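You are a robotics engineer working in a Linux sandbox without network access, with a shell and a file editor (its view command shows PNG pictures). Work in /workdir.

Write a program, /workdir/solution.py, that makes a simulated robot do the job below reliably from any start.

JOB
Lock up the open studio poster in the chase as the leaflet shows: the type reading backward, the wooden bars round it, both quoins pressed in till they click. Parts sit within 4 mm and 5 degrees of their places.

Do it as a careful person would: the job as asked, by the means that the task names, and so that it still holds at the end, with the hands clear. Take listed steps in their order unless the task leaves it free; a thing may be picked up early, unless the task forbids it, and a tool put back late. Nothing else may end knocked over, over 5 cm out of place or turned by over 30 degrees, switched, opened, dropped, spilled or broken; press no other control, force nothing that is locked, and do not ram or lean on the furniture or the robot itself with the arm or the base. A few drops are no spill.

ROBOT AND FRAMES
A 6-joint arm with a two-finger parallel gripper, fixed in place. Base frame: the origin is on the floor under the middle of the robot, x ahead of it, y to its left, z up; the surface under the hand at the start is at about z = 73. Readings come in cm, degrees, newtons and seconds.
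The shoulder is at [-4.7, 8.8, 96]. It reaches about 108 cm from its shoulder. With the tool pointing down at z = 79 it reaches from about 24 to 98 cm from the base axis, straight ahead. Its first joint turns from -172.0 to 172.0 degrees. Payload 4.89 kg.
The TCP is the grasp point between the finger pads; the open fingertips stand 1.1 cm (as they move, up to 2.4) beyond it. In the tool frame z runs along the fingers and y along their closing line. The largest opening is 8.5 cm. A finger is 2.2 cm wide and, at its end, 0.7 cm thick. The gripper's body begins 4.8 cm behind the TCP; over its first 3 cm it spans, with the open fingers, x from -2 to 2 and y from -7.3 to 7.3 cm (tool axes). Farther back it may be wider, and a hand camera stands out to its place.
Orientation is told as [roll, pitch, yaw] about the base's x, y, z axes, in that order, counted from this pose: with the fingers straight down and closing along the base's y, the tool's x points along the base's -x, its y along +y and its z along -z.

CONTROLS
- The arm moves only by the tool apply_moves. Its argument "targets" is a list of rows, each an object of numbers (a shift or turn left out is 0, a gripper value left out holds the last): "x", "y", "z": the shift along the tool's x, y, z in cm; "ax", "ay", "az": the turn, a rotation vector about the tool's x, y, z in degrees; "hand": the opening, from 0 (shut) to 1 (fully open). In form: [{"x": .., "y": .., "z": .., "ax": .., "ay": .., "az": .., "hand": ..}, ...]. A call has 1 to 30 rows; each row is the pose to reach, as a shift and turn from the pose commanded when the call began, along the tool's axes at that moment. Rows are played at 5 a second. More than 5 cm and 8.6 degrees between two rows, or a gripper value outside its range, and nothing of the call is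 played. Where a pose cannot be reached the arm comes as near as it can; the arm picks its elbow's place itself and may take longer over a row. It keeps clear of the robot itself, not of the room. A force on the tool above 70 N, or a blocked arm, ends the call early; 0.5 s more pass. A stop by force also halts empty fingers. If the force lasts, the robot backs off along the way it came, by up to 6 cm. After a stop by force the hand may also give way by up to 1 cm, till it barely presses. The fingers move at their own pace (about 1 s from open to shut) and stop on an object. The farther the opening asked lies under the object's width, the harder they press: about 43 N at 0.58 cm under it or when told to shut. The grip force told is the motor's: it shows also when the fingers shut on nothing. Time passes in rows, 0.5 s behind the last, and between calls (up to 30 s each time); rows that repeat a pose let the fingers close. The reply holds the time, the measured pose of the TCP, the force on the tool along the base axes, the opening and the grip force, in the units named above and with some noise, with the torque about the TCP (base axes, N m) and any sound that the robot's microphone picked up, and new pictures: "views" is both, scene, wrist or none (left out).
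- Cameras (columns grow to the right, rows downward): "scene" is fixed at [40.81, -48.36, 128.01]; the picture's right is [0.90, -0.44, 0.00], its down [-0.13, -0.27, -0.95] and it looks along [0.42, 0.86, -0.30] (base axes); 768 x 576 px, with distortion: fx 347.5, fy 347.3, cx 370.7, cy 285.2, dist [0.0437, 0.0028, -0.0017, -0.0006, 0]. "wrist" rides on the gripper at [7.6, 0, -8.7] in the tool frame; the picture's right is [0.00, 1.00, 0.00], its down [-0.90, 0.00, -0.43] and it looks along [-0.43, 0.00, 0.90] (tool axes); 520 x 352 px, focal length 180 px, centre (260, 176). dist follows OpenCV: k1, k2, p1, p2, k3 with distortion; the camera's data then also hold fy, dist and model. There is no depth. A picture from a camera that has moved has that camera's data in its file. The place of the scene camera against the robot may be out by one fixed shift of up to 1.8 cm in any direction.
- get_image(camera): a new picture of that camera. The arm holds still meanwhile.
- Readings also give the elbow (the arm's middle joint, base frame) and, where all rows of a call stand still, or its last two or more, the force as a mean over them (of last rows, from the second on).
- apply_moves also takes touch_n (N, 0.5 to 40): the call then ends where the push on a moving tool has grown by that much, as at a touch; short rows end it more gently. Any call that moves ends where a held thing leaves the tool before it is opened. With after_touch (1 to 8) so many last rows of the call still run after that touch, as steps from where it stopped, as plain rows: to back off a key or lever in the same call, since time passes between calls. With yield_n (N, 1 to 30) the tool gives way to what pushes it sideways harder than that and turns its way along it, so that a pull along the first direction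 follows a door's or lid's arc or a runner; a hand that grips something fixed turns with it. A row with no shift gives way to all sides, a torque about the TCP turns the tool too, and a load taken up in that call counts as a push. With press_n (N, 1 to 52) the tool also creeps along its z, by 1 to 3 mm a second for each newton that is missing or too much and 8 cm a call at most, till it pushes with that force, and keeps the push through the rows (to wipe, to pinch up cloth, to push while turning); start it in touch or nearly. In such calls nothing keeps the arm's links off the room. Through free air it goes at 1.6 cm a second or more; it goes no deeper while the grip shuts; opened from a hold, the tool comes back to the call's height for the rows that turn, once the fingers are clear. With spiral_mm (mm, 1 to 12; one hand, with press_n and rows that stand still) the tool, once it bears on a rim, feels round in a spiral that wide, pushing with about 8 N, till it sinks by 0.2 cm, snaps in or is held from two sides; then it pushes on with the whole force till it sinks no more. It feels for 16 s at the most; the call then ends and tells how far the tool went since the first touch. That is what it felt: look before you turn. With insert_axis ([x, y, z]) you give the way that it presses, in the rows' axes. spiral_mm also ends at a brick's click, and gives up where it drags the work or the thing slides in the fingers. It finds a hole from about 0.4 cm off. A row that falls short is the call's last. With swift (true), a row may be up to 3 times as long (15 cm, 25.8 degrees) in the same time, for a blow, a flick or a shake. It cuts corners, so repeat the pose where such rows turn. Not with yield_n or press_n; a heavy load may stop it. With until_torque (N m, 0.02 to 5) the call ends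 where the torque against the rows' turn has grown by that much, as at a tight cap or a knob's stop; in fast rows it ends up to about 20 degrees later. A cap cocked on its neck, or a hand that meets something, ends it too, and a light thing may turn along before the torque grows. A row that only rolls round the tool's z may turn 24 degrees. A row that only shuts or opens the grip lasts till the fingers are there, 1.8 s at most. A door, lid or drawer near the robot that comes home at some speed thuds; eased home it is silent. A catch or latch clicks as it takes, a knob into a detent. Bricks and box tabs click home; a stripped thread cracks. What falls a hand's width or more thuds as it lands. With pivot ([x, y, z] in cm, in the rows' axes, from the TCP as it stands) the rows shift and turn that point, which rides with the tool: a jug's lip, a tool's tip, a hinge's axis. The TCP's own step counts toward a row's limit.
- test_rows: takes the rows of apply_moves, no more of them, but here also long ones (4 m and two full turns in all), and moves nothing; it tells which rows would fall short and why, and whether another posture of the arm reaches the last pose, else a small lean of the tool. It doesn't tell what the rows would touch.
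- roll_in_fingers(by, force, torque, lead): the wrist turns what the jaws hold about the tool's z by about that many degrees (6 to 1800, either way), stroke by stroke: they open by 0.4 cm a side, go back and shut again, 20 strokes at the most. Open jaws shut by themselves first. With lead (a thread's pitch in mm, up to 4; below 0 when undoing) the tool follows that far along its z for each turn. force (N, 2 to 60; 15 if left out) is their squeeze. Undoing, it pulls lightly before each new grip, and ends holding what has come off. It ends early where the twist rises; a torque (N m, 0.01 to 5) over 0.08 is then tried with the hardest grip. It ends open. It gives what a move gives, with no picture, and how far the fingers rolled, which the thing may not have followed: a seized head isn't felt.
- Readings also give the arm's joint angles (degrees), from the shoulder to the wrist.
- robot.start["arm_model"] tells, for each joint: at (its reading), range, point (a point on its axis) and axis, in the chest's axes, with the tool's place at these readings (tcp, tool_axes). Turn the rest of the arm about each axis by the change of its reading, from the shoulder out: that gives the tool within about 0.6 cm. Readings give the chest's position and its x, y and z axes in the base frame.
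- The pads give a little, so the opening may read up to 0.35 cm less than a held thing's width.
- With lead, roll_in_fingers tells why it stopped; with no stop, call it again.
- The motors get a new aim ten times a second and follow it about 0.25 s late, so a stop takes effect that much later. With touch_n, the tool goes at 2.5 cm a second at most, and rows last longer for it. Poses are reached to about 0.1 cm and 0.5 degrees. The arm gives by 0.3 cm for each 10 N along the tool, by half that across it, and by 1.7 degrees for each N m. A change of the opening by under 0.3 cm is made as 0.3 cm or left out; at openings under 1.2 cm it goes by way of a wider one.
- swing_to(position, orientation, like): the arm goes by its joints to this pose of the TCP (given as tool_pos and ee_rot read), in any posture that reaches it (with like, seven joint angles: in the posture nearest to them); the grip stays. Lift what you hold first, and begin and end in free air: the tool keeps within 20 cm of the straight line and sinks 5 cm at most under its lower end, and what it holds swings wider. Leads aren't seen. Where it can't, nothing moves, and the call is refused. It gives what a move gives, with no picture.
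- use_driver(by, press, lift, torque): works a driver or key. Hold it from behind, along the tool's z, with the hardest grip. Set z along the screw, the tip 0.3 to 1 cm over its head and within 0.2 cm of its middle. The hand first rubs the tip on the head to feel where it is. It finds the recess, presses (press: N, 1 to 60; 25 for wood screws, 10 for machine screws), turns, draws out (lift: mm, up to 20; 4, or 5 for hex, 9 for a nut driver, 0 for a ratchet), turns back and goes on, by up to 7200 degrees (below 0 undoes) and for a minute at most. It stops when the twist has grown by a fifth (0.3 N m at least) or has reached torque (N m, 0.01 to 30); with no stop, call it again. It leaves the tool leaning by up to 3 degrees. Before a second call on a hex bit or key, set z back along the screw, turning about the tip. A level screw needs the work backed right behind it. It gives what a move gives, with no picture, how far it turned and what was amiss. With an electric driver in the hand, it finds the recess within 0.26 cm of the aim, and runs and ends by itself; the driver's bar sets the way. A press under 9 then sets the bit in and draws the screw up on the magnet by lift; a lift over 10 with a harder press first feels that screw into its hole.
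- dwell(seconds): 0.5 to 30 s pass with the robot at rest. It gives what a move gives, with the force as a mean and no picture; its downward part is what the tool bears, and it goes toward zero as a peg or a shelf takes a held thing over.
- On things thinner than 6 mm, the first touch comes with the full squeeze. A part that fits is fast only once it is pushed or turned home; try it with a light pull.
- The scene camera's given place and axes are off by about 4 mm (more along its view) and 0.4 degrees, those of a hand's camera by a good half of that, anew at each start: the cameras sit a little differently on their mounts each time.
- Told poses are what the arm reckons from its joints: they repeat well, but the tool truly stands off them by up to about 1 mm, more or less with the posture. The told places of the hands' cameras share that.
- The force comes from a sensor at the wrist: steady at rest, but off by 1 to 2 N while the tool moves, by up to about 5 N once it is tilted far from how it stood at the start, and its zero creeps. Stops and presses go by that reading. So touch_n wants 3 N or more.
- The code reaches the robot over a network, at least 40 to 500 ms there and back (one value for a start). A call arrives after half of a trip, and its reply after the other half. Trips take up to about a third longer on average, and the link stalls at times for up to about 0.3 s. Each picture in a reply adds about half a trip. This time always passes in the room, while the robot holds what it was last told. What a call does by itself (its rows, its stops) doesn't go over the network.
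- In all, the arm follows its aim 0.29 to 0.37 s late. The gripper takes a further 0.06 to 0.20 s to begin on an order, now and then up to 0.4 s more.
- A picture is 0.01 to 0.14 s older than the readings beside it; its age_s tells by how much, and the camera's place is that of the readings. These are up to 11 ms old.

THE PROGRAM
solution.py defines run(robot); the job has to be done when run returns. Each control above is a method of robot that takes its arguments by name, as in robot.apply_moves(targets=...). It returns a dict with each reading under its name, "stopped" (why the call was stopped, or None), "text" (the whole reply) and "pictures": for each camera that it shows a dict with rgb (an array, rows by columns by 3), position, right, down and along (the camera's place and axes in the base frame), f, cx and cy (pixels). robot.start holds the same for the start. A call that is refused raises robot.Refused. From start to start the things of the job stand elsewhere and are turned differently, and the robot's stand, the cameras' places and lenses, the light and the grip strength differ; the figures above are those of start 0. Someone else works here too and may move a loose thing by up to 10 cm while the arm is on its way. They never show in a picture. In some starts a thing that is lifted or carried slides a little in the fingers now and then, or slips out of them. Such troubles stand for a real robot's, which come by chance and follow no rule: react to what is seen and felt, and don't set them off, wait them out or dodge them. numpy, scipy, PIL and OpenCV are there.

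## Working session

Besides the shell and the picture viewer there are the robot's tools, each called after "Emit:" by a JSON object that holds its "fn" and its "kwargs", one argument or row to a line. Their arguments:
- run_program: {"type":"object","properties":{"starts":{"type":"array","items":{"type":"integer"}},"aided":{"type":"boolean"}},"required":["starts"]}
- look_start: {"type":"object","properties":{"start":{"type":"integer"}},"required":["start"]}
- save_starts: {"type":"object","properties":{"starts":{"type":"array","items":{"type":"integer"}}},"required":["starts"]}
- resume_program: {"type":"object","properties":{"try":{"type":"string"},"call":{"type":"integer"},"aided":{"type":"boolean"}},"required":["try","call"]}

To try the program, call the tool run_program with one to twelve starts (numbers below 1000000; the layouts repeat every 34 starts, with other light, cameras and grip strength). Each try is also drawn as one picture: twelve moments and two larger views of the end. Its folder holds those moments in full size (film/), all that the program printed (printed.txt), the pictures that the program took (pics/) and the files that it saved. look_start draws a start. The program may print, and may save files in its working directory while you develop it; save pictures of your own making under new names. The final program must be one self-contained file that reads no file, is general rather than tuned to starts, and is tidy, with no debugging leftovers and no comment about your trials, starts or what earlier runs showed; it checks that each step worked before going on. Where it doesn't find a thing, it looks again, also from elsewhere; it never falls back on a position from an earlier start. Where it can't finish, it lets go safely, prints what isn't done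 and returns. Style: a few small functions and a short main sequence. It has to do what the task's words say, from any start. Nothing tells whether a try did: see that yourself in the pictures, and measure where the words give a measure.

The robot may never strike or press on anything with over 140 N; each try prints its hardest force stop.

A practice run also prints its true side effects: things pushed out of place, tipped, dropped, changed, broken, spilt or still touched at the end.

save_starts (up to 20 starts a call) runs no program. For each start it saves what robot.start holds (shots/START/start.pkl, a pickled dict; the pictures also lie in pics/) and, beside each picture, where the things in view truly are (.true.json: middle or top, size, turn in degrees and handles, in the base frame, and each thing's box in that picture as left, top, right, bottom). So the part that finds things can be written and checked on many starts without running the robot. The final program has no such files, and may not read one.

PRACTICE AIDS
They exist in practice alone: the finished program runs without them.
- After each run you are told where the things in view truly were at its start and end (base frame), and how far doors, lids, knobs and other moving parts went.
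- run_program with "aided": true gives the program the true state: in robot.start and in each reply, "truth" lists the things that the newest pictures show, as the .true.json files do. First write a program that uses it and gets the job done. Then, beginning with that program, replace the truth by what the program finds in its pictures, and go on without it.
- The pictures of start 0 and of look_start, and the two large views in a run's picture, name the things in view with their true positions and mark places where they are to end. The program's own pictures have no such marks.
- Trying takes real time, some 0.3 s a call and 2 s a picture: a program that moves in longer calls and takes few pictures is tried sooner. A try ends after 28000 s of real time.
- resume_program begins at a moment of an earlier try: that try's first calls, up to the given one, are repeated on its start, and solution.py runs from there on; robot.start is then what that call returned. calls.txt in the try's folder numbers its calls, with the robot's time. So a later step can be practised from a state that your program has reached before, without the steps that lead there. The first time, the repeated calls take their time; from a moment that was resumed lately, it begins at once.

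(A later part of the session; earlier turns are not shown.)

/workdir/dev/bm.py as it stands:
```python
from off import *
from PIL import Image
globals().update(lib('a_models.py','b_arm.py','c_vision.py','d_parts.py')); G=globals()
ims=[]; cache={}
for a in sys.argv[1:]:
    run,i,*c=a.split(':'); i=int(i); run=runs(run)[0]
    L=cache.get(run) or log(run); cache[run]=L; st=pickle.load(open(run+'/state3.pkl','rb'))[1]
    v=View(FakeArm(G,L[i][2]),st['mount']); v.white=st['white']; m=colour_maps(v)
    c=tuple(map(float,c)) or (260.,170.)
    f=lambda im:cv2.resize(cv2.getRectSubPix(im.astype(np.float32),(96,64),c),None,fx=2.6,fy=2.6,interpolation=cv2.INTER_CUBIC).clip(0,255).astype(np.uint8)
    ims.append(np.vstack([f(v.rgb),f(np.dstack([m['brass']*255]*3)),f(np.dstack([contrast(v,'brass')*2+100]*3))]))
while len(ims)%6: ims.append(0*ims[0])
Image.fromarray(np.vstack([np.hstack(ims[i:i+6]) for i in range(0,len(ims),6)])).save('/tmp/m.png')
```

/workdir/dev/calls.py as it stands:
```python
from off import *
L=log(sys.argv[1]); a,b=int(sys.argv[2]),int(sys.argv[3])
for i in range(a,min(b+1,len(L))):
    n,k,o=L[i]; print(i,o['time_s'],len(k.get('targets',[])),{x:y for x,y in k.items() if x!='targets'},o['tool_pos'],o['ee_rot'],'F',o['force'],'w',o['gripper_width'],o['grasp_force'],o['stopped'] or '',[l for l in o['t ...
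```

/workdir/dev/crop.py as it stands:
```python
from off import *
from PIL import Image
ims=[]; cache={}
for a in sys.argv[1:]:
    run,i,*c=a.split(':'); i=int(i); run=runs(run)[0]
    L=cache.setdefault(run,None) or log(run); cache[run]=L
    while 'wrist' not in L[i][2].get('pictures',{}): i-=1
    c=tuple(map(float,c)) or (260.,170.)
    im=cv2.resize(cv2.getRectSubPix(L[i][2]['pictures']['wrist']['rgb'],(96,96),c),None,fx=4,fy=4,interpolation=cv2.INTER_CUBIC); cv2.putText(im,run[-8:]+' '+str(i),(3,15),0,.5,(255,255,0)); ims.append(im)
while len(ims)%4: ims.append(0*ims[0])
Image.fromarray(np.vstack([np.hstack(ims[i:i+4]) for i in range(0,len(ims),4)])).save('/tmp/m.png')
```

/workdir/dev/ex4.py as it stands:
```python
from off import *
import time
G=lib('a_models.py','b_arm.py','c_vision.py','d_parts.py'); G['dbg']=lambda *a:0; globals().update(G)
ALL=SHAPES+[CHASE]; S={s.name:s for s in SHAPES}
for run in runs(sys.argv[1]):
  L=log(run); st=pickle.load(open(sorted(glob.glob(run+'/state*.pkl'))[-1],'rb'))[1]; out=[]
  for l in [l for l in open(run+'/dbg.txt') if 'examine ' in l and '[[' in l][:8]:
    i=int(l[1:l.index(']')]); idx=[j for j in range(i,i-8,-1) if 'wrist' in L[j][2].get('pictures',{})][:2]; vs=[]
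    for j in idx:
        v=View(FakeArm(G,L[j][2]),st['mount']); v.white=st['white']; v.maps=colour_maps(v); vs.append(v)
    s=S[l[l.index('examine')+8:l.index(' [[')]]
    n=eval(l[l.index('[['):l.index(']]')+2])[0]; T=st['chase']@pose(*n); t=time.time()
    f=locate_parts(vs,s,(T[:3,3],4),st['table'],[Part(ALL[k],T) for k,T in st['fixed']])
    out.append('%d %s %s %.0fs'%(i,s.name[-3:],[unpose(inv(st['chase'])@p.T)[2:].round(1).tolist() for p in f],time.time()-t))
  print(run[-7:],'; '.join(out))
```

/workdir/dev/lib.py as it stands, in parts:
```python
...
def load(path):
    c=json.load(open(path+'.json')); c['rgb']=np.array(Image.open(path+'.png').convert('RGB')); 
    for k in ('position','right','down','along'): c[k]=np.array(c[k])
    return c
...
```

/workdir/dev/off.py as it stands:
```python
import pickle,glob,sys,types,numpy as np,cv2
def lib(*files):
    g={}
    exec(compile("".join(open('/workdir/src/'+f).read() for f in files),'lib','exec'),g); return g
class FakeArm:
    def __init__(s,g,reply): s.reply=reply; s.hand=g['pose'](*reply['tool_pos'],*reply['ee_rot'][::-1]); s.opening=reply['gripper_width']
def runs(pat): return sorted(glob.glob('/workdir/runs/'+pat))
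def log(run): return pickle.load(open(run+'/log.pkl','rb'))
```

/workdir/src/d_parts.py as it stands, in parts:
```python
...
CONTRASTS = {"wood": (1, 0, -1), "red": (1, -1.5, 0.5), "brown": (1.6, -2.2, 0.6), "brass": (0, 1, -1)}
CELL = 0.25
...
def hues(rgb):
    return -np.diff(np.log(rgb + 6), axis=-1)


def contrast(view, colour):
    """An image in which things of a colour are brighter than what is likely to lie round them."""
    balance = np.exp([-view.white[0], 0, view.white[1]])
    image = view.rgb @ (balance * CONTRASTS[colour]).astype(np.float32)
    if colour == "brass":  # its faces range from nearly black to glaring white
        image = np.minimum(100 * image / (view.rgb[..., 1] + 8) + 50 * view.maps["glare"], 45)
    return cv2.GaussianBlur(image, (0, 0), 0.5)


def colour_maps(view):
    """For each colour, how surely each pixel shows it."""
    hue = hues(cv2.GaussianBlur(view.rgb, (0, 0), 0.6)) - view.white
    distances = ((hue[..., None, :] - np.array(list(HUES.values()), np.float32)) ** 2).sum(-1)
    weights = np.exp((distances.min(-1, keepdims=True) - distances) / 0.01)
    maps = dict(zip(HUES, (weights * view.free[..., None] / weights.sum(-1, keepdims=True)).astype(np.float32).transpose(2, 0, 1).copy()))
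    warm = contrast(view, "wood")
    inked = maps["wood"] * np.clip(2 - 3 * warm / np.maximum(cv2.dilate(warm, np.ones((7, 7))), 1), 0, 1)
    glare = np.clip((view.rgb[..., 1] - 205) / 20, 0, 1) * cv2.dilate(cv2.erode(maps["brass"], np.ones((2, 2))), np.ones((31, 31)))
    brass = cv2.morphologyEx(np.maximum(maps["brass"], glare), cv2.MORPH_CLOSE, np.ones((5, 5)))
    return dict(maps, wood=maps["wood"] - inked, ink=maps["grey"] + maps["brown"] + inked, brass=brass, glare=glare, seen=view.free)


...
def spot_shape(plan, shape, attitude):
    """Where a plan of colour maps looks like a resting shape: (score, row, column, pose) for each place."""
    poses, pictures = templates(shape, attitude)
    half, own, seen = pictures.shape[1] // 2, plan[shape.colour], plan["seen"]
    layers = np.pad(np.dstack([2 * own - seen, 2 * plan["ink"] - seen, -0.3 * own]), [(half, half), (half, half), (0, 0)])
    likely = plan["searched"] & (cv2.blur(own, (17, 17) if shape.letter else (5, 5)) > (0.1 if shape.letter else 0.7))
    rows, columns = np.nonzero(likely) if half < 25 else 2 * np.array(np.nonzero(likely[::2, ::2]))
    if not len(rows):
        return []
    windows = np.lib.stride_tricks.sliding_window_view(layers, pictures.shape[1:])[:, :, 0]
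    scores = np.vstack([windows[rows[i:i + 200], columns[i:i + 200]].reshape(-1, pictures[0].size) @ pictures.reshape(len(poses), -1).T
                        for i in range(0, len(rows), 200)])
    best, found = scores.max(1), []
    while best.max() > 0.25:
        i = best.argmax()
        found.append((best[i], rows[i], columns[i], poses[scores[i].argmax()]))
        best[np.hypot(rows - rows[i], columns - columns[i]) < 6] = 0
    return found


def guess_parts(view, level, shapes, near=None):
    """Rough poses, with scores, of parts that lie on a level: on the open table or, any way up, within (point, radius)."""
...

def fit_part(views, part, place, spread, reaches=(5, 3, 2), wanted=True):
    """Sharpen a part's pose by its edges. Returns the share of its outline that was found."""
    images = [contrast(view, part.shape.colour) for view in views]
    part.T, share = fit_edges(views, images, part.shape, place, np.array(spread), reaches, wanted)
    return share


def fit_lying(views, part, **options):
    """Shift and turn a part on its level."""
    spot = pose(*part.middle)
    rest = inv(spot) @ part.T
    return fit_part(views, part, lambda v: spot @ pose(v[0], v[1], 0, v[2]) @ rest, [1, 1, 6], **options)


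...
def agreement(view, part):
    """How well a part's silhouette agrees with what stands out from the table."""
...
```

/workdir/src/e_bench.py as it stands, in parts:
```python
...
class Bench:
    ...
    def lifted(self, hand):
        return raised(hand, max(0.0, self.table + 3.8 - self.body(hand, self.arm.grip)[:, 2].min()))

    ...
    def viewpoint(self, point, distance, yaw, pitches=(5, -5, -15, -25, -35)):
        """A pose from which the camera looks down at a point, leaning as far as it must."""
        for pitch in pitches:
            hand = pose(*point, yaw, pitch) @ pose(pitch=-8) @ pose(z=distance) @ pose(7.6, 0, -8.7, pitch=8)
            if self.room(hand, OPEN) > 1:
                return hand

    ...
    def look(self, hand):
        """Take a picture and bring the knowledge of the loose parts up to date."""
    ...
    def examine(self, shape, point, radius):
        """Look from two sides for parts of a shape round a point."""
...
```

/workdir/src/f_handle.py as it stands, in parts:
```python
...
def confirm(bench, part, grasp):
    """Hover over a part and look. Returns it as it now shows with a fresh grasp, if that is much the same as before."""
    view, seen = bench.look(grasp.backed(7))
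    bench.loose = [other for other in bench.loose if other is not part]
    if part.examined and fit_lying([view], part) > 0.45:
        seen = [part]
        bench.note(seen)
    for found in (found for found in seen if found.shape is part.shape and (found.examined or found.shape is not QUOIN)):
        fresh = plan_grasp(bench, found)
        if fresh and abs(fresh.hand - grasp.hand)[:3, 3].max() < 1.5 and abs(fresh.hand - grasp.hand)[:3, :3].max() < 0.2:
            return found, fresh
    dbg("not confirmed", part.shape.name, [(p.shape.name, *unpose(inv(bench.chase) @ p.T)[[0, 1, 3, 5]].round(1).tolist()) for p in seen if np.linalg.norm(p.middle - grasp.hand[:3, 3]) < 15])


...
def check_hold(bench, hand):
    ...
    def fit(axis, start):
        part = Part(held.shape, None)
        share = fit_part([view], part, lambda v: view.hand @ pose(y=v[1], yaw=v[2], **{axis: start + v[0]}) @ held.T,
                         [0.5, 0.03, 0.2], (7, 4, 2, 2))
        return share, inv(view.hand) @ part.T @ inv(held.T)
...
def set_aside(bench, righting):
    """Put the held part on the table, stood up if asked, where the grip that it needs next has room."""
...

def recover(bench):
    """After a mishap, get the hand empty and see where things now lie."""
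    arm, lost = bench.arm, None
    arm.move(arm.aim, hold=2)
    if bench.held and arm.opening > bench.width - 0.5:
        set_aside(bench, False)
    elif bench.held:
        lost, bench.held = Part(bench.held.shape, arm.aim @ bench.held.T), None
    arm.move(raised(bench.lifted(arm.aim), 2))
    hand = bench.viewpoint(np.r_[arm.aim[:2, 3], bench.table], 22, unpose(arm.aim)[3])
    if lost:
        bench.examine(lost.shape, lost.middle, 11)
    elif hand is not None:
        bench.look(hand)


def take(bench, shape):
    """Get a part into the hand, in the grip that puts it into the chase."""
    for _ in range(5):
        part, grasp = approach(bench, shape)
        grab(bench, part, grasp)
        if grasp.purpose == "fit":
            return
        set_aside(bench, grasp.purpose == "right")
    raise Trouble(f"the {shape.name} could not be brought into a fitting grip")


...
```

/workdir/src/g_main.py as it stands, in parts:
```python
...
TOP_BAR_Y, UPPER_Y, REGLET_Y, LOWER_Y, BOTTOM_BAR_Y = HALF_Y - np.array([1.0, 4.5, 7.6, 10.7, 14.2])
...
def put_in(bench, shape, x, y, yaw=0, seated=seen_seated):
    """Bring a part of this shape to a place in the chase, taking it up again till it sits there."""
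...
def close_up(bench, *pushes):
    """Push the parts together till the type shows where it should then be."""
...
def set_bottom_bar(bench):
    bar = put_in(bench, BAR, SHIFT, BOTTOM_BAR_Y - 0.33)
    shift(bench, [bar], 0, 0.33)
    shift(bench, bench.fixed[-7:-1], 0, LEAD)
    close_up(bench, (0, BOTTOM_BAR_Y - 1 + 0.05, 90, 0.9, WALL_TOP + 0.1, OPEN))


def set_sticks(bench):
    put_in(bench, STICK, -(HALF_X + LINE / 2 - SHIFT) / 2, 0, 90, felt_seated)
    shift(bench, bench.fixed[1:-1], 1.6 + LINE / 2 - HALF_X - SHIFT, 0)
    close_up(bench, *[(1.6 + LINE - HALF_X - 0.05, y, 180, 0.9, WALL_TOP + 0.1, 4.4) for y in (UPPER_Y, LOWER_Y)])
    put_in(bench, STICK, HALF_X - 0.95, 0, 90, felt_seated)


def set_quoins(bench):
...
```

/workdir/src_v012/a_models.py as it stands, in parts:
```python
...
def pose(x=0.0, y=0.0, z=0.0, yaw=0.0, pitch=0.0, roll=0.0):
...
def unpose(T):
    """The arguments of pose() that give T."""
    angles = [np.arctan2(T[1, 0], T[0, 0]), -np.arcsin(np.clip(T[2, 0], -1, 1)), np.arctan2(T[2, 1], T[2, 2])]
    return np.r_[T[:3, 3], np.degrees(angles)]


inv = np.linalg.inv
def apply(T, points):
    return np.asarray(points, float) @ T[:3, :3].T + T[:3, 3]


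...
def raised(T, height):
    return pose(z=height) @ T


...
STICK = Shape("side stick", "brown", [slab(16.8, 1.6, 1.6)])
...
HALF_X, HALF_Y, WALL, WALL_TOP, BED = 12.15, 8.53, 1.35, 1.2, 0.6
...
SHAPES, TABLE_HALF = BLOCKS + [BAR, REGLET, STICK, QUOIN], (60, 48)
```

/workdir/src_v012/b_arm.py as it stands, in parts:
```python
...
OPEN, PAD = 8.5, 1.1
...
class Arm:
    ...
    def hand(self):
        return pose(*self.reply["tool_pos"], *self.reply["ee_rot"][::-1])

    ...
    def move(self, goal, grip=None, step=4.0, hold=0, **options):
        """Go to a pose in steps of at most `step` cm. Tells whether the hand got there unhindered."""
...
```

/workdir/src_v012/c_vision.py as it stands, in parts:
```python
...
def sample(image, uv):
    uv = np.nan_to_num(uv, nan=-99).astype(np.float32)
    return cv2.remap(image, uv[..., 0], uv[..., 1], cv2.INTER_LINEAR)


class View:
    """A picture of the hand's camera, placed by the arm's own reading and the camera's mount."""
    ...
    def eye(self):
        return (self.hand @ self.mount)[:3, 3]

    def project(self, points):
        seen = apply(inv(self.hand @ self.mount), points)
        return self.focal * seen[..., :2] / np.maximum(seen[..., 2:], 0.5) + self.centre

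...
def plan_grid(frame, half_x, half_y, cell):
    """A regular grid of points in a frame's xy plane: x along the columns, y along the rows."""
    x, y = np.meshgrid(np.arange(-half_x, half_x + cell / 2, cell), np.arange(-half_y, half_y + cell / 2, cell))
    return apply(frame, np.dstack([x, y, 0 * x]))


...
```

View /tmp/m1.png

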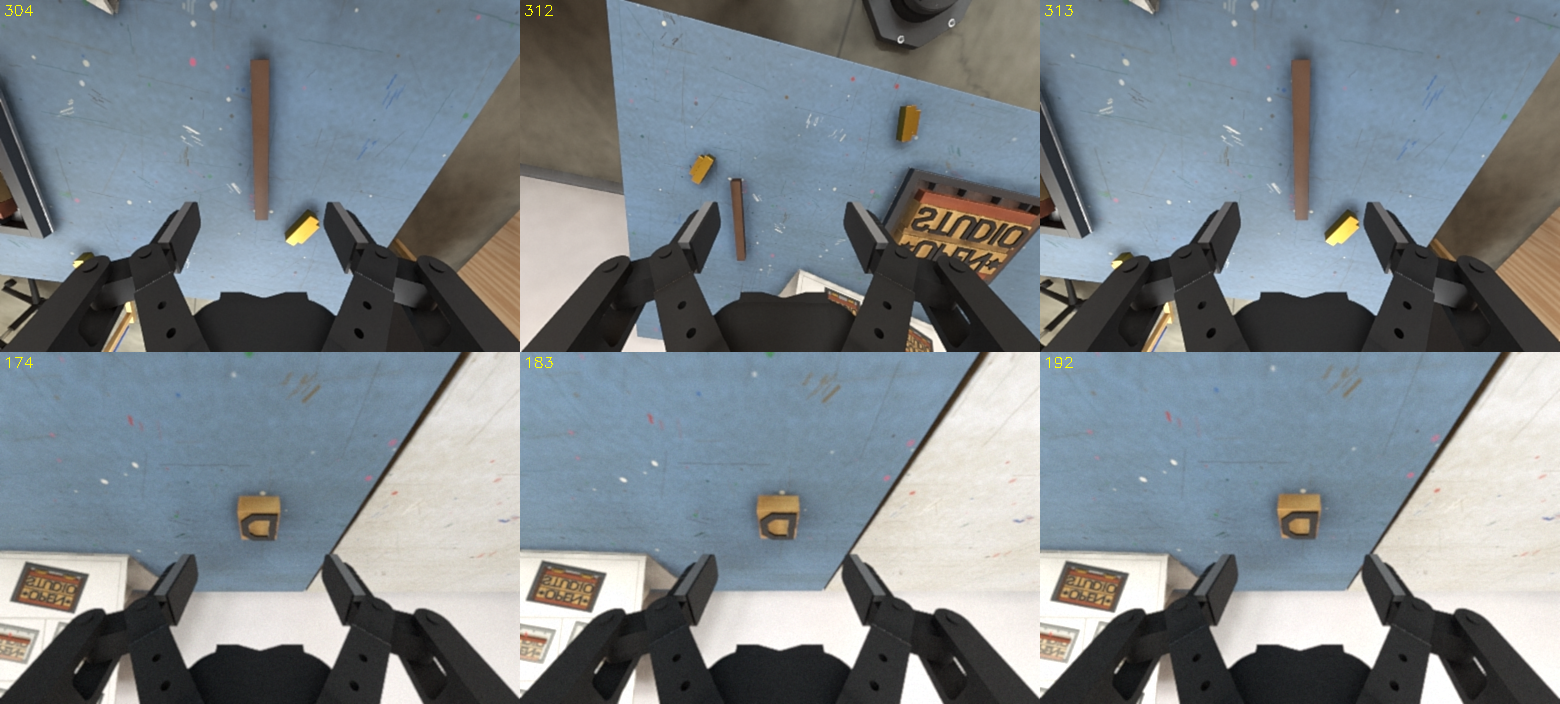

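View /tmp/m.png

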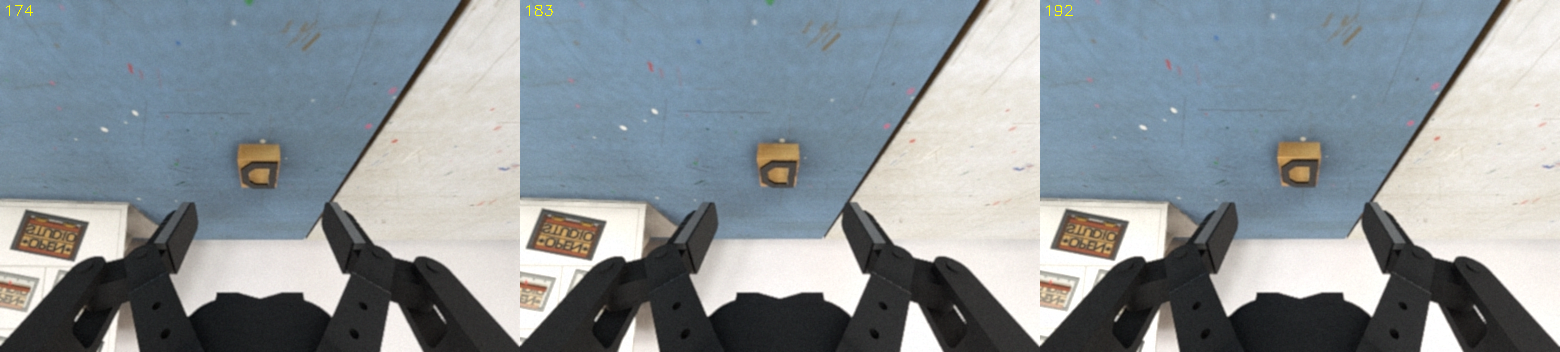

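```bash
cd /workdir/dev; sed -i 's/m=colour_maps(v)/m=v.maps=colour_maps(v)/' bm.py; cat > why.py <<'E'
from off import *
G=lib('a_models.py','b_arm.py','c_vision.py','d_parts.py'); G['dbg']=lambda *a:0; globals().update(G)
np.set_printoptions(precision=2,suppress=True,linewidth=200)
run=runs(sys.argv[1])[0]; L=log(run); st=pickle.load(open(run+'/state3.pkl','rb'))[1]
v=View(FakeArm(G,L[int(sys.argv[2])][2]),st['mount']); v.white=st['white']; v.maps=colour_maps(v)
for s,p in guess_parts(v,st['table'],SHAPES)[:6]: print(round(float(s),2),p.shape.name,unpose(inv(st['chase'])@p.T),round(fit_lying([v],p),2),round(float(agreement(v,p)),2))
for a in sys.argv[3:]:
    x,y=map(int,a.split(',')); c=v.rgb[y-2:y+3,x-2:x+3].mean((0,1)); print(a,c,hues(c)-v.white,{k:round(float(m[y,x]),2) for k,m in v.maps.items() if m[y,x]>0.05})
print(v.white)
E
python why.py 014_start11 304 260,70 260,120 260,170 260,205 200,120; python why.py 014_start4 174;  python bm.py 014_start5:311:260:200 014_start5:350:260:200 014_start5:382:260:200 014_start4:358:260:200 014_start3:360:260:200 014_start11:413:260:200
```

```text
0.85 quoin [45.45 -2.17  0.2  70.06 -0.   90.  ] 0.92 0.84
0.79 quoin [46.53 -2.63 -0.6  75.06 -0.    0.  ] 0.8 0.83
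0.32 quoin [  48.17   -1.64    0.2  -119.94   -0.     90.  ] 0.57 0.7
0.3 quoin [47.45 -1.35 -0.6  50.06 -0.    0.  ] 0.7 0.76
0.26 quoin [44.8  -3.46  0.2  60.06 -0.   90.  ] 0.37 0.56
260,70 [107.48  80.32  65.  ] [0.24 0.17] {'brown': 1.0, 'ink': 1.0, 'seen': 1.0}
260,120 [112.12  83.76  66.64] [0.24 0.18] {'brown': 1.0, 'ink': 1.0, 'seen': 1.0}
260,170 [116.96  91.12  76.68] [0.2  0.13] {'brown': 0.97, 'ink': 1.0, 'seen': 1.0}
260,205 [129.88 107.6   95.92] [0.15 0.08] {'grey': 0.82, 'brown': 0.18, 'ink': 1.0, 'seen': 1.0}
200,120 [122.08 142.2  158.28] [-0.18 -0.13] {'table': 1.0, 'seen': 1.0}
[0.03 0.03]
0.41 letter U [-49.29  15.32  -0.6    0.08  -0.     0.  ] 0.47 0.85
0.36 star [ -49.46   13.82   -0.6  -174.92   -0.      0.  ] 0.32 0.61
0.3 letter T [-49.29  13.98  -0.6  -69.92  -0.     0.  ] 0.21 0.7
0.26 letter N [ -48.96   13.98   -0.6  -179.92   -0.      0.  ] 0.17 0.63
[0.02 0.02]
```

View /tmp/m.png

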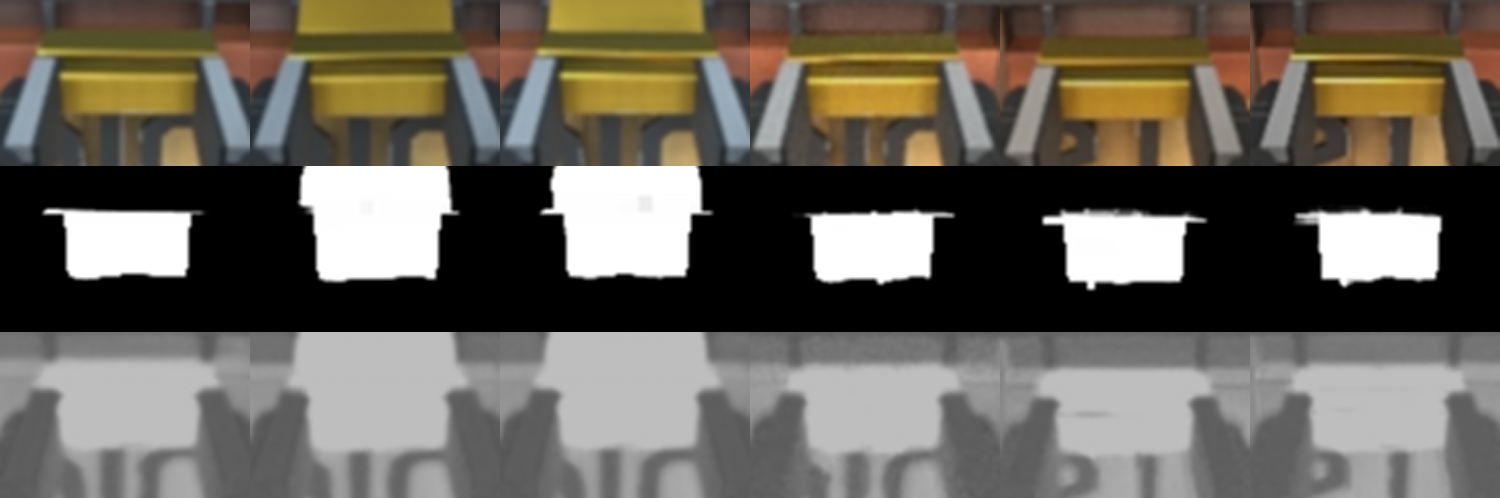

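```bash
cd /workdir/dev; grep "^\[3[12][0-9]\]" ../runs/014_start5/dbg.txt | cut -c1-210; python calls.py ../runs/014_start5 312 317 | cut -c1-150; grep "push" ../runs/014_start5/dbg.txt | tail -3; cat >> why.py <<'E'
import matplotlib
E
sed -i '$d' why.py; python - <<'E'
import sys; sys.argv=['', '014_start11','304']
src=open('why.py').read().split('for s,p in')[0]; exec(src)
level=st['table']; reach=1.2*(v.eye[2]-level); grid=plan_grid(pose(*v.hand[:2,3],level+1.6),reach,reach,CELL); uv=v.project(grid)
own=sample(v.maps['brown'],uv); b=cv2.blur(own,(5,5)); print(own.sum()*CELL**2,(b>0.7).sum(),(b>0.7)[::2,::2].sum(),(b>0.5)[::2,::2].sum())
E
python crop.py 014_start5:320:260:120 014_start5:321:260:120 014_start5:322 014_start5:328:260:120
```

```text
[311] hold 0.5 [-0.24 -0.    0.03] 0.5 [-0.01 -0.49  0.07] 3.6
[313] lay 0.03 True [-0.03 -0.    1.03  0.16  0.1  -0.1 ] [-0.5, -0.6, 0.3]
[315] lay 0.03 False [-0.06 -0.04  0.69  0.16  0.1  -0.1 ] [0.7, 0.5, 0.7]
[319] top [ 0.04 -0.01  0.98] [-0.2, -0.6, 0.4]
[319] TROUBLE not seated quoin
[321] fits [(2.0, [43.4, 44.1, 74.6, 135.4, 1.1, 38.7]), (1.98, [43.4, 44.1, 74.6, 135.4, 1.2, 38.6]), (1.97, [43.4, 44.1, 74.6, 135.3, 1.2, 38.7])]
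[321] examine quoin [[-6.0, -8.2, 1.0, -179.6, 1.1, 38.7]] ['']
[322] grab quoin fetch [-6.01 -5.82  3.95 89.62 38.66 -1.42] 
[325] opening 4.32
[326] TROUBLE the fingers missed the quoin 
312 756.3 2 {} [43.81, 44.47, 80.44] [-0.1, 0.1, 45.1] F [0.4, 0.7, 0.0] w 3.6 38.8  []
313 759.4 16 {'touch_n': 4.0} [43.78, 44.47, 79.09] [-0.1, 0.1, 45.1] F [-0.5, -0.6, 0.3] w 3.6 39.3 stopped in row 12: the force on the tool changed 
314 760.7 2 {} [43.81, 44.47, 79.56] [-0.1, 0.1, 45.1] F [-0.2, 0.2, -0.4] w 3.6 38.0  []
315 763.1 10 {'touch_n': 4.0} [43.78, 44.42, 78.75] [-0.1, 0.1, 45.1] F [0.7, 0.5, 0.7] w 3.6 39.3 stopped in row 9: the force on the tool changed by 
316 764.7 3 {} [43.78, 44.42, 78.75] [-0.1, 0.1, 44.6] F [0.2, 0.5, 1.4] w 4.12 0.0  []
317 766.2 3 {} [43.77, 44.43, 81.26] [-0.1, 0.1, 44.6] F [-0.1, 0.7, -0.3] w 4.12 0.0  []
[246] push 0 -6.62 90 False [-0.11  0.01  0.01] [-1.6, -0.8, 0.7]
[267] push 10.2 4.03 180 False [-0.11 -0.06 -0.01] [3.0, -3.5, 0.1]
[273] push 10.2 -2.17 180 False [-0.1   0.   -0.01] [1.2, -2.9, 1.1]
44.4359 218 55 157
```

View /tmp/m.png

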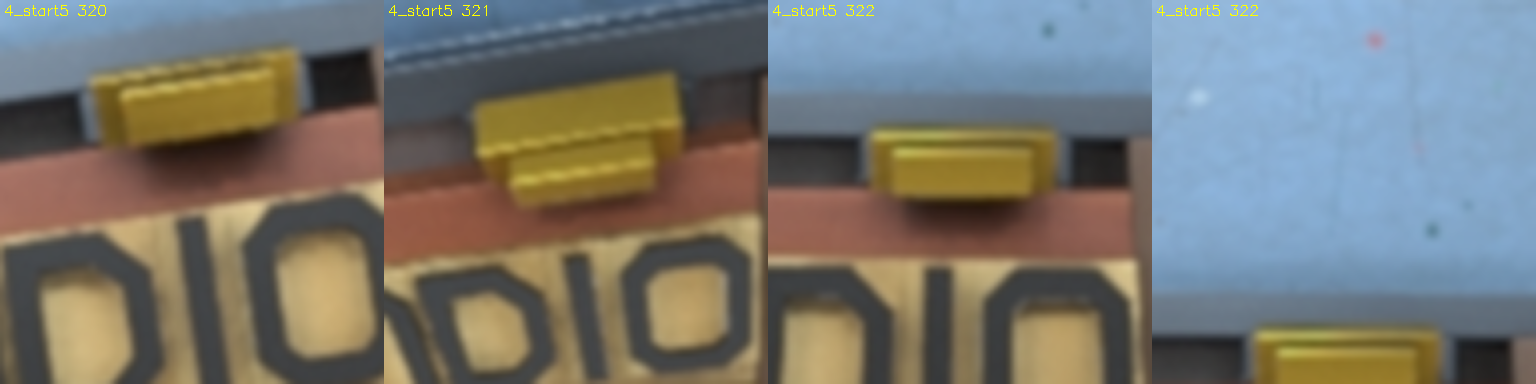

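```bash
cd /workdir; python - <<'E'
def cut(s,a,b,new): return s[:s.index(a)]+new+(s[s.index(b):] if b else '')
p='src/d_parts.py'; s=open(p).read()
s=cut(s,'def contrast(','def colour_maps','''def contrast(view, colour):
    """An image in which things of a colour are brighter than what is likely to lie round them."""
    balance = np.exp([-view.white[0], 0, view.white[1]])
    return cv2.GaussianBlur(view.rgb @ (balance * CONTRASTS[colour]).astype(np.float32), (0, 0), 0.5)


def even_contrast(view, colour):
    """The same, but with the faces of brass alike, which range from nearly black to glaring white."""
    image = contrast(view, colour)
    if colour == "brass":
        image = np.minimum(100 * image / (cv2.GaussianBlur(view.rgb[..., 1], (0, 0), 0.5) + 8) + 50 * view.maps["glare"], 45)
    return image


''')
s=s.replace('''def fit_part(views, part, place, spread, reaches=(5, 3, 2), wanted=True):''','''def fit_part(views, part, place, spread, reaches=(5, 3, 2), wanted=True, imaging=even_contrast):''')
s=s.replace("images = [contrast(view, part.shape.colour) for view in views]\n    part.T","images = [imaging(view, part.shape.colour) for view in views]\n    part.T")
s=s.replace("while best.max() > 0.25:","while best.max() > (0.25 if half < 25 else 0.02):")
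open(p,'w').write(s)

p='src/f_handle.py'; s=open(p).read()
s=s.replace("[0.5, 0.03, 0.2], (7, 4, 2, 2))","[0.5, 0.03, 0.2], (7, 4, 2, 2), imaging=contrast)")
s=s.replace('''    if part.examined and fit_lying([view], part) > 0.45:
        seen = [part]''','''    must_read = part.shape.letter and grasp.purpose == "fit"
    if not must_read and (part.examined or not any(map(part.overlaps, seen))) and fit_lying([view], part) > 0.45:
        seen = [part]''')
s=cut(s,'def recover(','def take(','''def recover(bench, shape):
    """After a mishap with a part, put it down if it is still held, or else see where it and its neighbours now lie."""
    arm = bench.arm
    arm.move(arm.aim, hold=2)
    if bench.held and arm.opening > bench.width - 0.5:
        return set_aside(bench, False)
    bench.held, point = None, np.r_[apply(arm.aim, [0, 0, -3])[:2], bench.table]
    arm.move(raised(bench.lifted(arm.aim), 2))
    hand = bench.viewpoint(point, 22, unpose(arm.aim)[3])
    if hand is not None:
        bench.look(hand)
    bench.examine(shape, point, 11)


''')
open(p,'w').write(s)

p='src/g_main.py'; s=open(p).read()
s=s.replace("recover(bench)","recover(bench, shape)")
s=s.replace('''    close_up(bench, (0, BOTTOM_BAR_Y - 1 + 0.05, 90, 0.9, WALL_TOP + 0.1, OPEN))
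''','''    close_up(bench, PUSH_UP)
''')
s=s.replace('''    put_in(bench, STICK, HALF_X - 0.95, 0, 90, felt_seated)
''','''    put_in(bench, STICK, HALF_X - 0.95, 0, 90, felt_seated)
    close_up(bench, PUSH_UP)
''')
s=s.replace('''14.2])
''','''14.2])
PUSH_UP = (0, BOTTOM_BAR_Y - 1 + 0.15, 90, 1.1, WALL_TOP + 0.1, OPEN)
''',1)
open(p,'w').write(s)
E
./build.sh; cd dev; python ex4.py '013_start[34]'; python why.py 014_start11 304 | head -3
```

```text
_start3 294 oin [[0.2, 115.0, -0.0, 90.0]] 1s; 304 oin [[0.2, 110.2, -0.0, 90.0]] 1s; 317 oin [[0.2, -156.9, -0.0, 90.0]] 0s; 330 oin [[0.2, 30.1, -0.0, 90.0]] 0s; 340 oin [[0.2, 29.3, -0.0, 90.0]] 0s; 349 oin [[0.2, 30.7, -0.0, 90.0]] 0s; 352 oin [[0.2, 29.6, -0.0, 90.0]] 0s; 355 oin [[0.2, 30.0, -0.0, 90.0]] 0s
_start4 318 oin [[0.2, -167.9, -0.0, 90.0]] 0s; 321 oin [[0.2, -167.3, -0.0, 90.0]] 0s; 334 oin [[0.2, 30.3, -0.0, 90.0]] 0s; 347 oin [[0.2, -149.6, -0.0, 90.0]] 0s; 360 oin [[0.2, -0.9, -0.0, 90.0]] 0s; 373 oin [[0.2, -149.4, -0.0, 90.0]] 0s; 388 oin [[0.2, 30.6, -0.0, 90.0]] 0s; 401 oin [[0.2, -149.2, -0.0, 90.0]] 0s
0.85 quoin [45.45 -2.17  0.2  70.06 -0.   90.  ] 0.86 0.83
0.79 quoin [46.53 -2.63 -0.6  75.06 -0.    0.  ] 0.78 0.86
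0.32 quoin [  48.17   -1.64    0.2  -119.94   -0.     90.  ] 0.53 0.7
```

Emit:
{"fn": "run_program", "kwargs": {
  "starts": [5,6,7,8,9,10]
}}

```text
start 5: the program ran to its end; ended at 790 s after 339 calls; force stops 0; side effects: none; picture: runs/015_start5/film.png
truly, at the start (base frame, cm): long furniture bar middle [66.8, 33.2, 73.8], turned 56.0 degrees; star type block middle [18.1, 60.7, 74.2], turned 74.0 degrees; letter o type block middle [33.4, 52.3, 74.2], turned 123.0 degrees; letter p type block middle [35.0, 82.1, 74.2], turned 150.0 degrees; letter e type block middle [35.8, 61.4, 74.2], turned 127.0 degrees; letter n type block middle [17.8, 86.4, 74.2], turned -159.0 degrees; star type block middle [13.4, 66.2, 74.2], turned -56.0 degrees; thin reglet middle [64.1, 52.4, 73.8], turned -47.0 degrees; letter s type block middle [29.8, 68.5, 74.2], turned 129.0 degrees; letter t type block middle [41.4, 74.8, 74.2], turned -153.0 degrees; letter u type block middle [40.1, 38.2, 74.2], turned -55.0 degrees; letter d type block middle [26.3, 56.5, 74.2], turned 61.0 degrees; letter i type block middle [48.5, 67.7, 74.2], turned 118.0 degrees; letter o type block middle [7.9, 73.8, 74.2], turned 81.0 degrees; long furniture bar middle [81.8, 31.1, 73.8], turned -129.0 degrees; side stick middle [75.9, 49.0, 73.8], turned -48.0 degrees
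truly, at the end (base frame, cm): long furniture bar middle [49.3, 41.6, 74.4], turned -45.0 degrees; star type block middle [49.8, 54.8, 74.8], turned -45.0 degrees; letter o type block middle [59.9, 44.8, 74.8], turned -45.0 degrees; letter p type block middle [57.3, 47.4, 74.8], turned -45.0 degrees; letter e type block middle [55.1, 49.5, 74.8], turned -45.0 degrees; letter n type block middle [52.5, 52.1, 74.8], turned 135.0 degrees; star type block middle [62.4, 42.2, 74.8], turned 135.0 degrees; thin reglet middle [54.0, 46.3, 74.4], turned -45.0 degrees; letter s type block middle [57.9, 38.0, 74.8], turned -45.0 degrees; letter t type block middle [55.4, 40.4, 74.8], turned -45.0 degrees; letter u type block middle [52.8, 43.1, 74.8], turned -45.0 degrees; letter d type block middle [50.1, 45.8, 74.8], turned -45.0 degrees; letter i type block middle [48.0, 47.9, 74.8], turned -45.0 degrees; letter o type block middle [45.9, 50.0, 74.8], turned -45.0 degrees; long furniture bar middle [58.6, 51.0, 74.4], turned 135.0 degrees; side stick middle [45.4, 53.6, 74.4], turned 45.0 degrees
The forme is locked up.
cpu 15

start 6: the program ran to its end; ended at 40 s after 15 calls; force stops 0; side effects: none; picture: runs/015_start6/film.png
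truly, at the start (base frame, cm): long furniture bar middle [70.5, 41.7, 73.8], turned 41.0 degrees; star type block middle [34.8, 76.3, 74.2], turned -90.0 degrees; letter o type block middle [28.8, 61.9, 74.2], turned 101.0 degrees; letter p type block middle [19.0, 68.0, 74.2], turned 88.0 degrees; letter e type block middle [30.0, 47.3, 74.2], turned 116.0 degrees; letter n type block middle [52.5, 69.1, 74.2], turned 9.0 degrees; star type block middle [16.9, 59.9, 74.2], turned -128.0 degrees; thin reglet middle [46.8, 32.9, 73.8], turned -42.0 degrees; letter s type block middle [40.0, 87.0, 74.2], turned 105.0 degrees; letter t type block middle [24.9, 81.6, 74.2], turned -160.0 degrees; letter u type block middle [69.6, 54.3, 74.2], turned -29.0 degrees; letter d type block middle [24.4, 52.9, 74.2], turned -80.0 degrees; letter i type block middle [42.1, 68.4, 74.2], turned 44.0 degrees; letter o type block middle [48.5, 82.9, 74.2], turned 56.0 degrees; long furniture bar middle [76.6, 37.6, 73.8], turned 37.0 degrees; side stick middle [79.9, 31.3, 73.8], turned -121.0 degrees
truly, at the end (base frame, cm): long furniture bar middle [70.5, 41.7, 73.8], turned 41.0 degrees; star type block middle [34.8, 76.3, 74.2], turned -90.0 degrees; letter o type block middle [28.8, 61.9, 74.2], turned 101.0 degrees; letter p type block middle [19.0, 68.0, 74.2], turned 88.0 degrees; letter e type block middle [30.0, 47.3, 74.2], turned 116.0 degrees; letter n type block middle [52.5, 69.1, 74.2], turned 9.0 degrees; star type block middle [16.9, 59.9, 74.2], turned -128.0 degrees; thin reglet middle [46.8, 32.9, 73.8], turned -42.0 degrees; letter s type block middle [40.0, 87.0, 74.2], turned 105.0 degrees; letter t type block middle [24.9, 81.6, 74.2], turned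 -160.0 degrees; letter u type block middle [69.6, 54.3, 74.2], turned -29.0 degrees; letter d type block middle [24.4, 52.9, 74.2], turned -80.0 degrees; letter i type block middle [42.1, 68.4, 74.2], turned 44.0 degrees; letter o type block middle [48.5, 82.9, 74.2], turned 56.0 degrees; long furniture bar middle [76.6, 37.6, 73.8], turned 37.0 degrees; side stick middle [79.9, 31.3, 73.8], turned -121.0 degrees
Stopped: the chase could not be measured. Not done: find chase, find leaflet, survey, set top bar, set upper line, set reglet, set lower line, set bottom bar, set sticks, set quoins, check forme
cpu 1

start 7: the program ran to its end; ended at 855 s after 367 calls; force stops 0; side effects: none; picture: runs/015_start7/film.png
truly, at the start (base frame, cm): long furniture bar middle [66.6, 32.1, 73.8], turned 36.0 degrees; star type block middle [24.6, 87.6, 74.2], turned 99.0 degrees; letter o type block middle [19.9, 74.1, 74.2], turned 31.0 degrees; letter p type block middle [13.2, 61.4, 74.2], turned 64.0 degrees; letter e type block middle [42.1, 35.3, 74.2], turned 134.0 degrees; letter n type block middle [37.6, 63.1, 74.2], turned 145.0 degrees; star type block middle [19.7, 54.1, 74.2], turned -66.0 degrees; thin reglet middle [82.8, 31.9, 73.8], turned -134.0 degrees; letter s type block middle [44.6, 78.4, 74.2], turned -19.0 degrees; letter t type block middle [14.5, 69.5, 74.2], turned 16.0 degrees; letter u type block middle [49.7, 72.6, 74.2], turned -28.0 degrees; letter d type block middle [32.6, 74.3, 74.2], turned -86.0 degrees; letter i type block middle [33.5, 56.8, 74.2], turned -131.0 degrees; letter o type block middle [22.5, 61.4, 74.2], turned 35.0 degrees; long furniture bar middle [85.2, 9.8, 73.8], turned 59.0 degrees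; side stick middle [82.9, 23.6, 73.8], turned 46.0 degrees
truly, at the end (base frame, cm): long furniture bar middle [49.3, 41.7, 74.4], turned -45.0 degrees; star type block middle [62.4, 42.2, 74.8], turned -45.0 degrees; letter o type block middle [45.9, 50.0, 74.8], turned -45.0 degrees; letter p type block middle [57.3, 47.4, 74.8], turned -45.0 degrees; letter e type block middle [55.1, 49.5, 74.8], turned -45.0 degrees; letter n type block middle [52.5, 52.1, 74.8], turned 135.0 degrees; star type block middle [49.8, 54.8, 74.8], turned 135.0 degrees; thin reglet middle [53.9, 46.3, 74.4], turned 135.0 degrees; letter s type block middle [57.9, 38.0, 74.8], turned -45.0 degrees; letter t type block middle [55.4, 40.5, 74.8], turned -45.0 degrees; letter u type block middle [52.8, 43.1, 74.8], turned -45.0 degrees; letter d type block middle [50.1, 45.8, 74.8], turned -45.0 degrees; letter i type block middle [48.0, 47.9, 74.8], turned 135.0 degrees; letter o type block middle [59.9, 44.8, 74.8], turned -45.0 degrees; long furniture bar middle [58.6, 51.0, 74.4], turned -45.0 degrees; side stick middle [45.4, 53.6, 74.4], turned 45.0 degrees
The forme is locked up.
cpu 19

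start 8: the program ran to its end; ended at 806 s after 383 calls; force stops 0; side effects: none; picture: runs/015_start8/film.png
truly, at the start (base frame, cm): long furniture bar middle [70.4, 26.6, 73.8], turned 47.0 degrees; star type block middle [58.7, 79.5, 74.2], turned -77.0 degrees; letter o type block middle [38.3, 51.3, 74.2], turned 157.0 degrees; letter p type block middle [15.4, 73.9, 74.2], turned 52.0 degrees; letter e type block middle [29.7, 51.0, 74.2], turned -134.0 degrees; letter n type block middle [48.8, 88.2, 74.2], turned -39.0 degrees; star type block middle [46.6, 79.6, 74.2], turned -82.0 degrees; thin reglet middle [82.7, 31.8, 73.8], turned 40.0 degrees; letter s type block middle [26.7, 62.9, 74.2], turned -149.0 degrees; letter t type block middle [41.8, 67.7, 74.2], turned -20.0 degrees; letter u type block middle [53.9, 65.1, 74.2], turned 38.0 degrees; letter d type block middle [28.9, 83.5, 74.2], turned 36.0 degrees; letter i type block middle [36.8, 76.0, 74.2], turned -67.0 degrees; letter o type block middle [32.0, 92.2, 74.2], turned 43.0 degrees; long furniture bar middle [83.6, 26.0, 73.8], turned 46.0 degrees; side stick middle [85.1, 21.4, 73.8], turned 46.0 degrees
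truly, at the end (base frame, cm): long furniture bar middle [56.4, 41.7, 74.4], turned -45.0 degrees; star type block middle [69.5, 42.2, 74.8], turned 135.0 degrees; letter o type block middle [67.0, 44.8, 74.8], turned 135.0 degrees; letter p type block middle [64.4, 47.4, 74.8], turned -45.0 degrees; letter e type block middle [62.2, 49.5, 74.8], turned -45.0 degrees; letter n type block middle [59.6, 52.1, 74.8], turned 135.0 degrees; star type block middle [56.9, 54.8, 74.8], turned 135.0 degrees; thin reglet middle [61.0, 46.3, 74.4], turned -45.0 degrees; letter s type block middle [65.0, 38.0, 74.8], turned 135.0 degrees; letter t type block middle [62.5, 40.4, 74.8], turned -45.0 degrees; letter u type block middle [59.9, 43.1, 74.8], turned -45.0 degrees; letter d type block middle [57.1, 45.8, 74.8], turned -45.0 degrees; letter i type block middle [55.1, 47.9, 74.8], turned 135.0 degrees; letter o type block middle [53.0, 50.0, 74.8], turned 135.0 degrees; long furniture bar middle [65.7, 51.0, 74.4], turned -45.0 degrees; side stick middle [52.4, 53.6, 74.4], turned 45.0 degrees
The forme is locked up.
cpu 16

start 9: the program ran to its end; ended at 971 s after 394 calls; force stops 0; side effects: none; picture: runs/015_start9/film.png
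truly, at the start (base frame, cm): long furniture bar middle [72.1, 30.2, 73.8], turned 40.0 degrees; star type block middle [45.4, 85.4, 74.2], turned -170.0 degrees; letter o type block middle [30.2, 54.0, 74.2], turned 120.0 degrees; letter p type block middle [50.2, 90.6, 74.2], turned -35.0 degrees; letter e type block middle [46.2, 37.8, 74.2], turned -119.0 degrees; letter n type block middle [36.9, 77.4, 74.2], turned 70.0 degrees; star type block middle [49.6, 74.8, 74.2], turned -22.0 degrees; thin reglet middle [72.4, 54.6, 73.8], turned 147.0 degrees; letter s type block middle [38.1, 51.5, 74.2], turned 134.0 degrees; letter t type block middle [29.3, 68.7, 74.2], turned 75.0 degrees; letter u type block middle [39.3, 43.2, 74.2], turned -161.0 degrees; letter d type block middle [35.1, 61.1, 74.2], turned 38.0 degrees; letter i type block middle [17.6, 66.3, 74.2], turned 51.0 degrees; letter o type block middle [24.8, 82.2, 74.2], turned -169.0 degrees; long furniture bar middle [86.7, 33.7, 73.8], turned 42.0 degrees; side stick middle [94.7, 9.0, 73.8], turned -160.0 degrees
truly, at the end (base frame, cm): long furniture bar middle [65.7, 51.0, 74.4], turned -45.0 degrees; star type block middle [69.5, 42.2, 74.8], turned -45.0 degrees; letter o type block middle [67.0, 44.8, 74.8], turned 135.0 degrees; letter p type block middle [64.4, 47.4, 74.8], turned -45.0 degrees; letter e type block middle [62.2, 49.5, 74.8], turned -45.0 degrees; letter n type block middle [59.6, 52.1, 74.8], turned -45.0 degrees; star type block middle [56.9, 54.8, 74.8], turned -45.0 degrees; thin reglet middle [61.0, 46.3, 74.4], turned 135.0 degrees; letter s type block middle [65.0, 38.0, 74.8], turned 135.0 degrees; letter t type block middle [62.5, 40.4, 74.8], turned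 -45.0 degrees; letter u type block middle [59.9, 43.1, 74.8], turned -45.0 degrees; letter d type block middle [57.1, 45.8, 74.8], turned -45.0 degrees; letter i type block middle [55.1, 47.9, 74.8], turned -45.0 degrees; letter o type block middle [53.0, 50.0, 74.8], turned 135.0 degrees; long furniture bar middle [56.4, 41.7, 74.4], turned -45.0 degrees; side stick middle [68.4, 37.6, 74.4], turned -135.0 degrees
The forme is locked up.
cpu 21

start 10: the program ran to its end; ended at 850 s after 390 calls; force stops 0; side effects: none; picture: runs/015_start10/film.png
truly, at the start (base frame, cm): long furniture bar middle [65.2, 56.7, 73.8], turned -56.0 degrees; star type block middle [37.4, 76.7, 74.2], turned 54.0 degrees; letter o type block middle [44.4, 71.0, 74.2], turned 110.0 degrees; letter p type block middle [37.0, 85.7, 74.2], turned -142.0 degrees; letter e type block middle [45.9, 28.0, 74.2], turned 109.0 degrees; letter n type block middle [16.7, 69.1, 74.2], turned 38.0 degrees; star type block middle [26.2, 56.2, 74.2], turned 55.0 degrees; thin reglet middle [70.8, 37.4, 73.8], turned -136.0 degrees; letter s type block middle [27.1, 93.6, 74.2], turned 111.0 degrees; letter t type block middle [15.5, 82.7, 74.2], turned 57.0 degrees; letter u type block middle [53.8, 67.3, 74.2], turned -158.0 degrees; letter d type block middle [31.9, 64.3, 74.2], turned 24.0 degrees; letter i type block middle [6.0, 78.3, 74.2], turned -166.0 degrees; letter o type block middle [28.9, 47.9, 74.2], turned -45.0 degrees; long furniture bar middle [74.4, 31.6, 73.8], turned 45.0 degrees; side stick middle [68.0, 16.3, 73.8], turned 41.0 degrees
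truly, at the end (base frame, cm): long furniture bar middle [45.8, 45.2, 74.4], turned 135.0 degrees; star type block middle [46.3, 58.3, 74.8], turned -45.0 degrees; letter o type block middle [56.4, 48.3, 74.8], turned -45.0 degrees; letter p type block middle [53.8, 50.9, 74.8], turned -45.0 degrees; letter e type block middle [51.6, 53.0, 74.8], turned -45.0 degrees; letter n type block middle [49.0, 55.6, 74.8], turned -45.0 degrees; star type block middle [58.9, 45.7, 74.8], turned -45.0 degrees; thin reglet middle [50.4, 49.9, 74.4], turned 135.0 degrees; letter s type block middle [54.4, 41.5, 74.8], turned 135.0 degrees; letter t type block middle [51.9, 44.0, 74.8], turned -45.0 degrees; letter u type block middle [49.3, 46.6, 74.8], turned -45.0 degrees; letter d type block middle [46.5, 49.4, 74.8], turned -45.0 degrees; letter i type block middle [44.5, 51.4, 74.8], turned 135.0 degrees; letter o type block middle [42.4, 53.5, 74.8], turned 135.0 degrees; long furniture bar middle [55.1, 54.5, 74.4], turned -45.0 degrees; side stick middle [41.9, 57.2, 74.4], turned 45.0 degrees
The forme is locked up.
cpu 25
```

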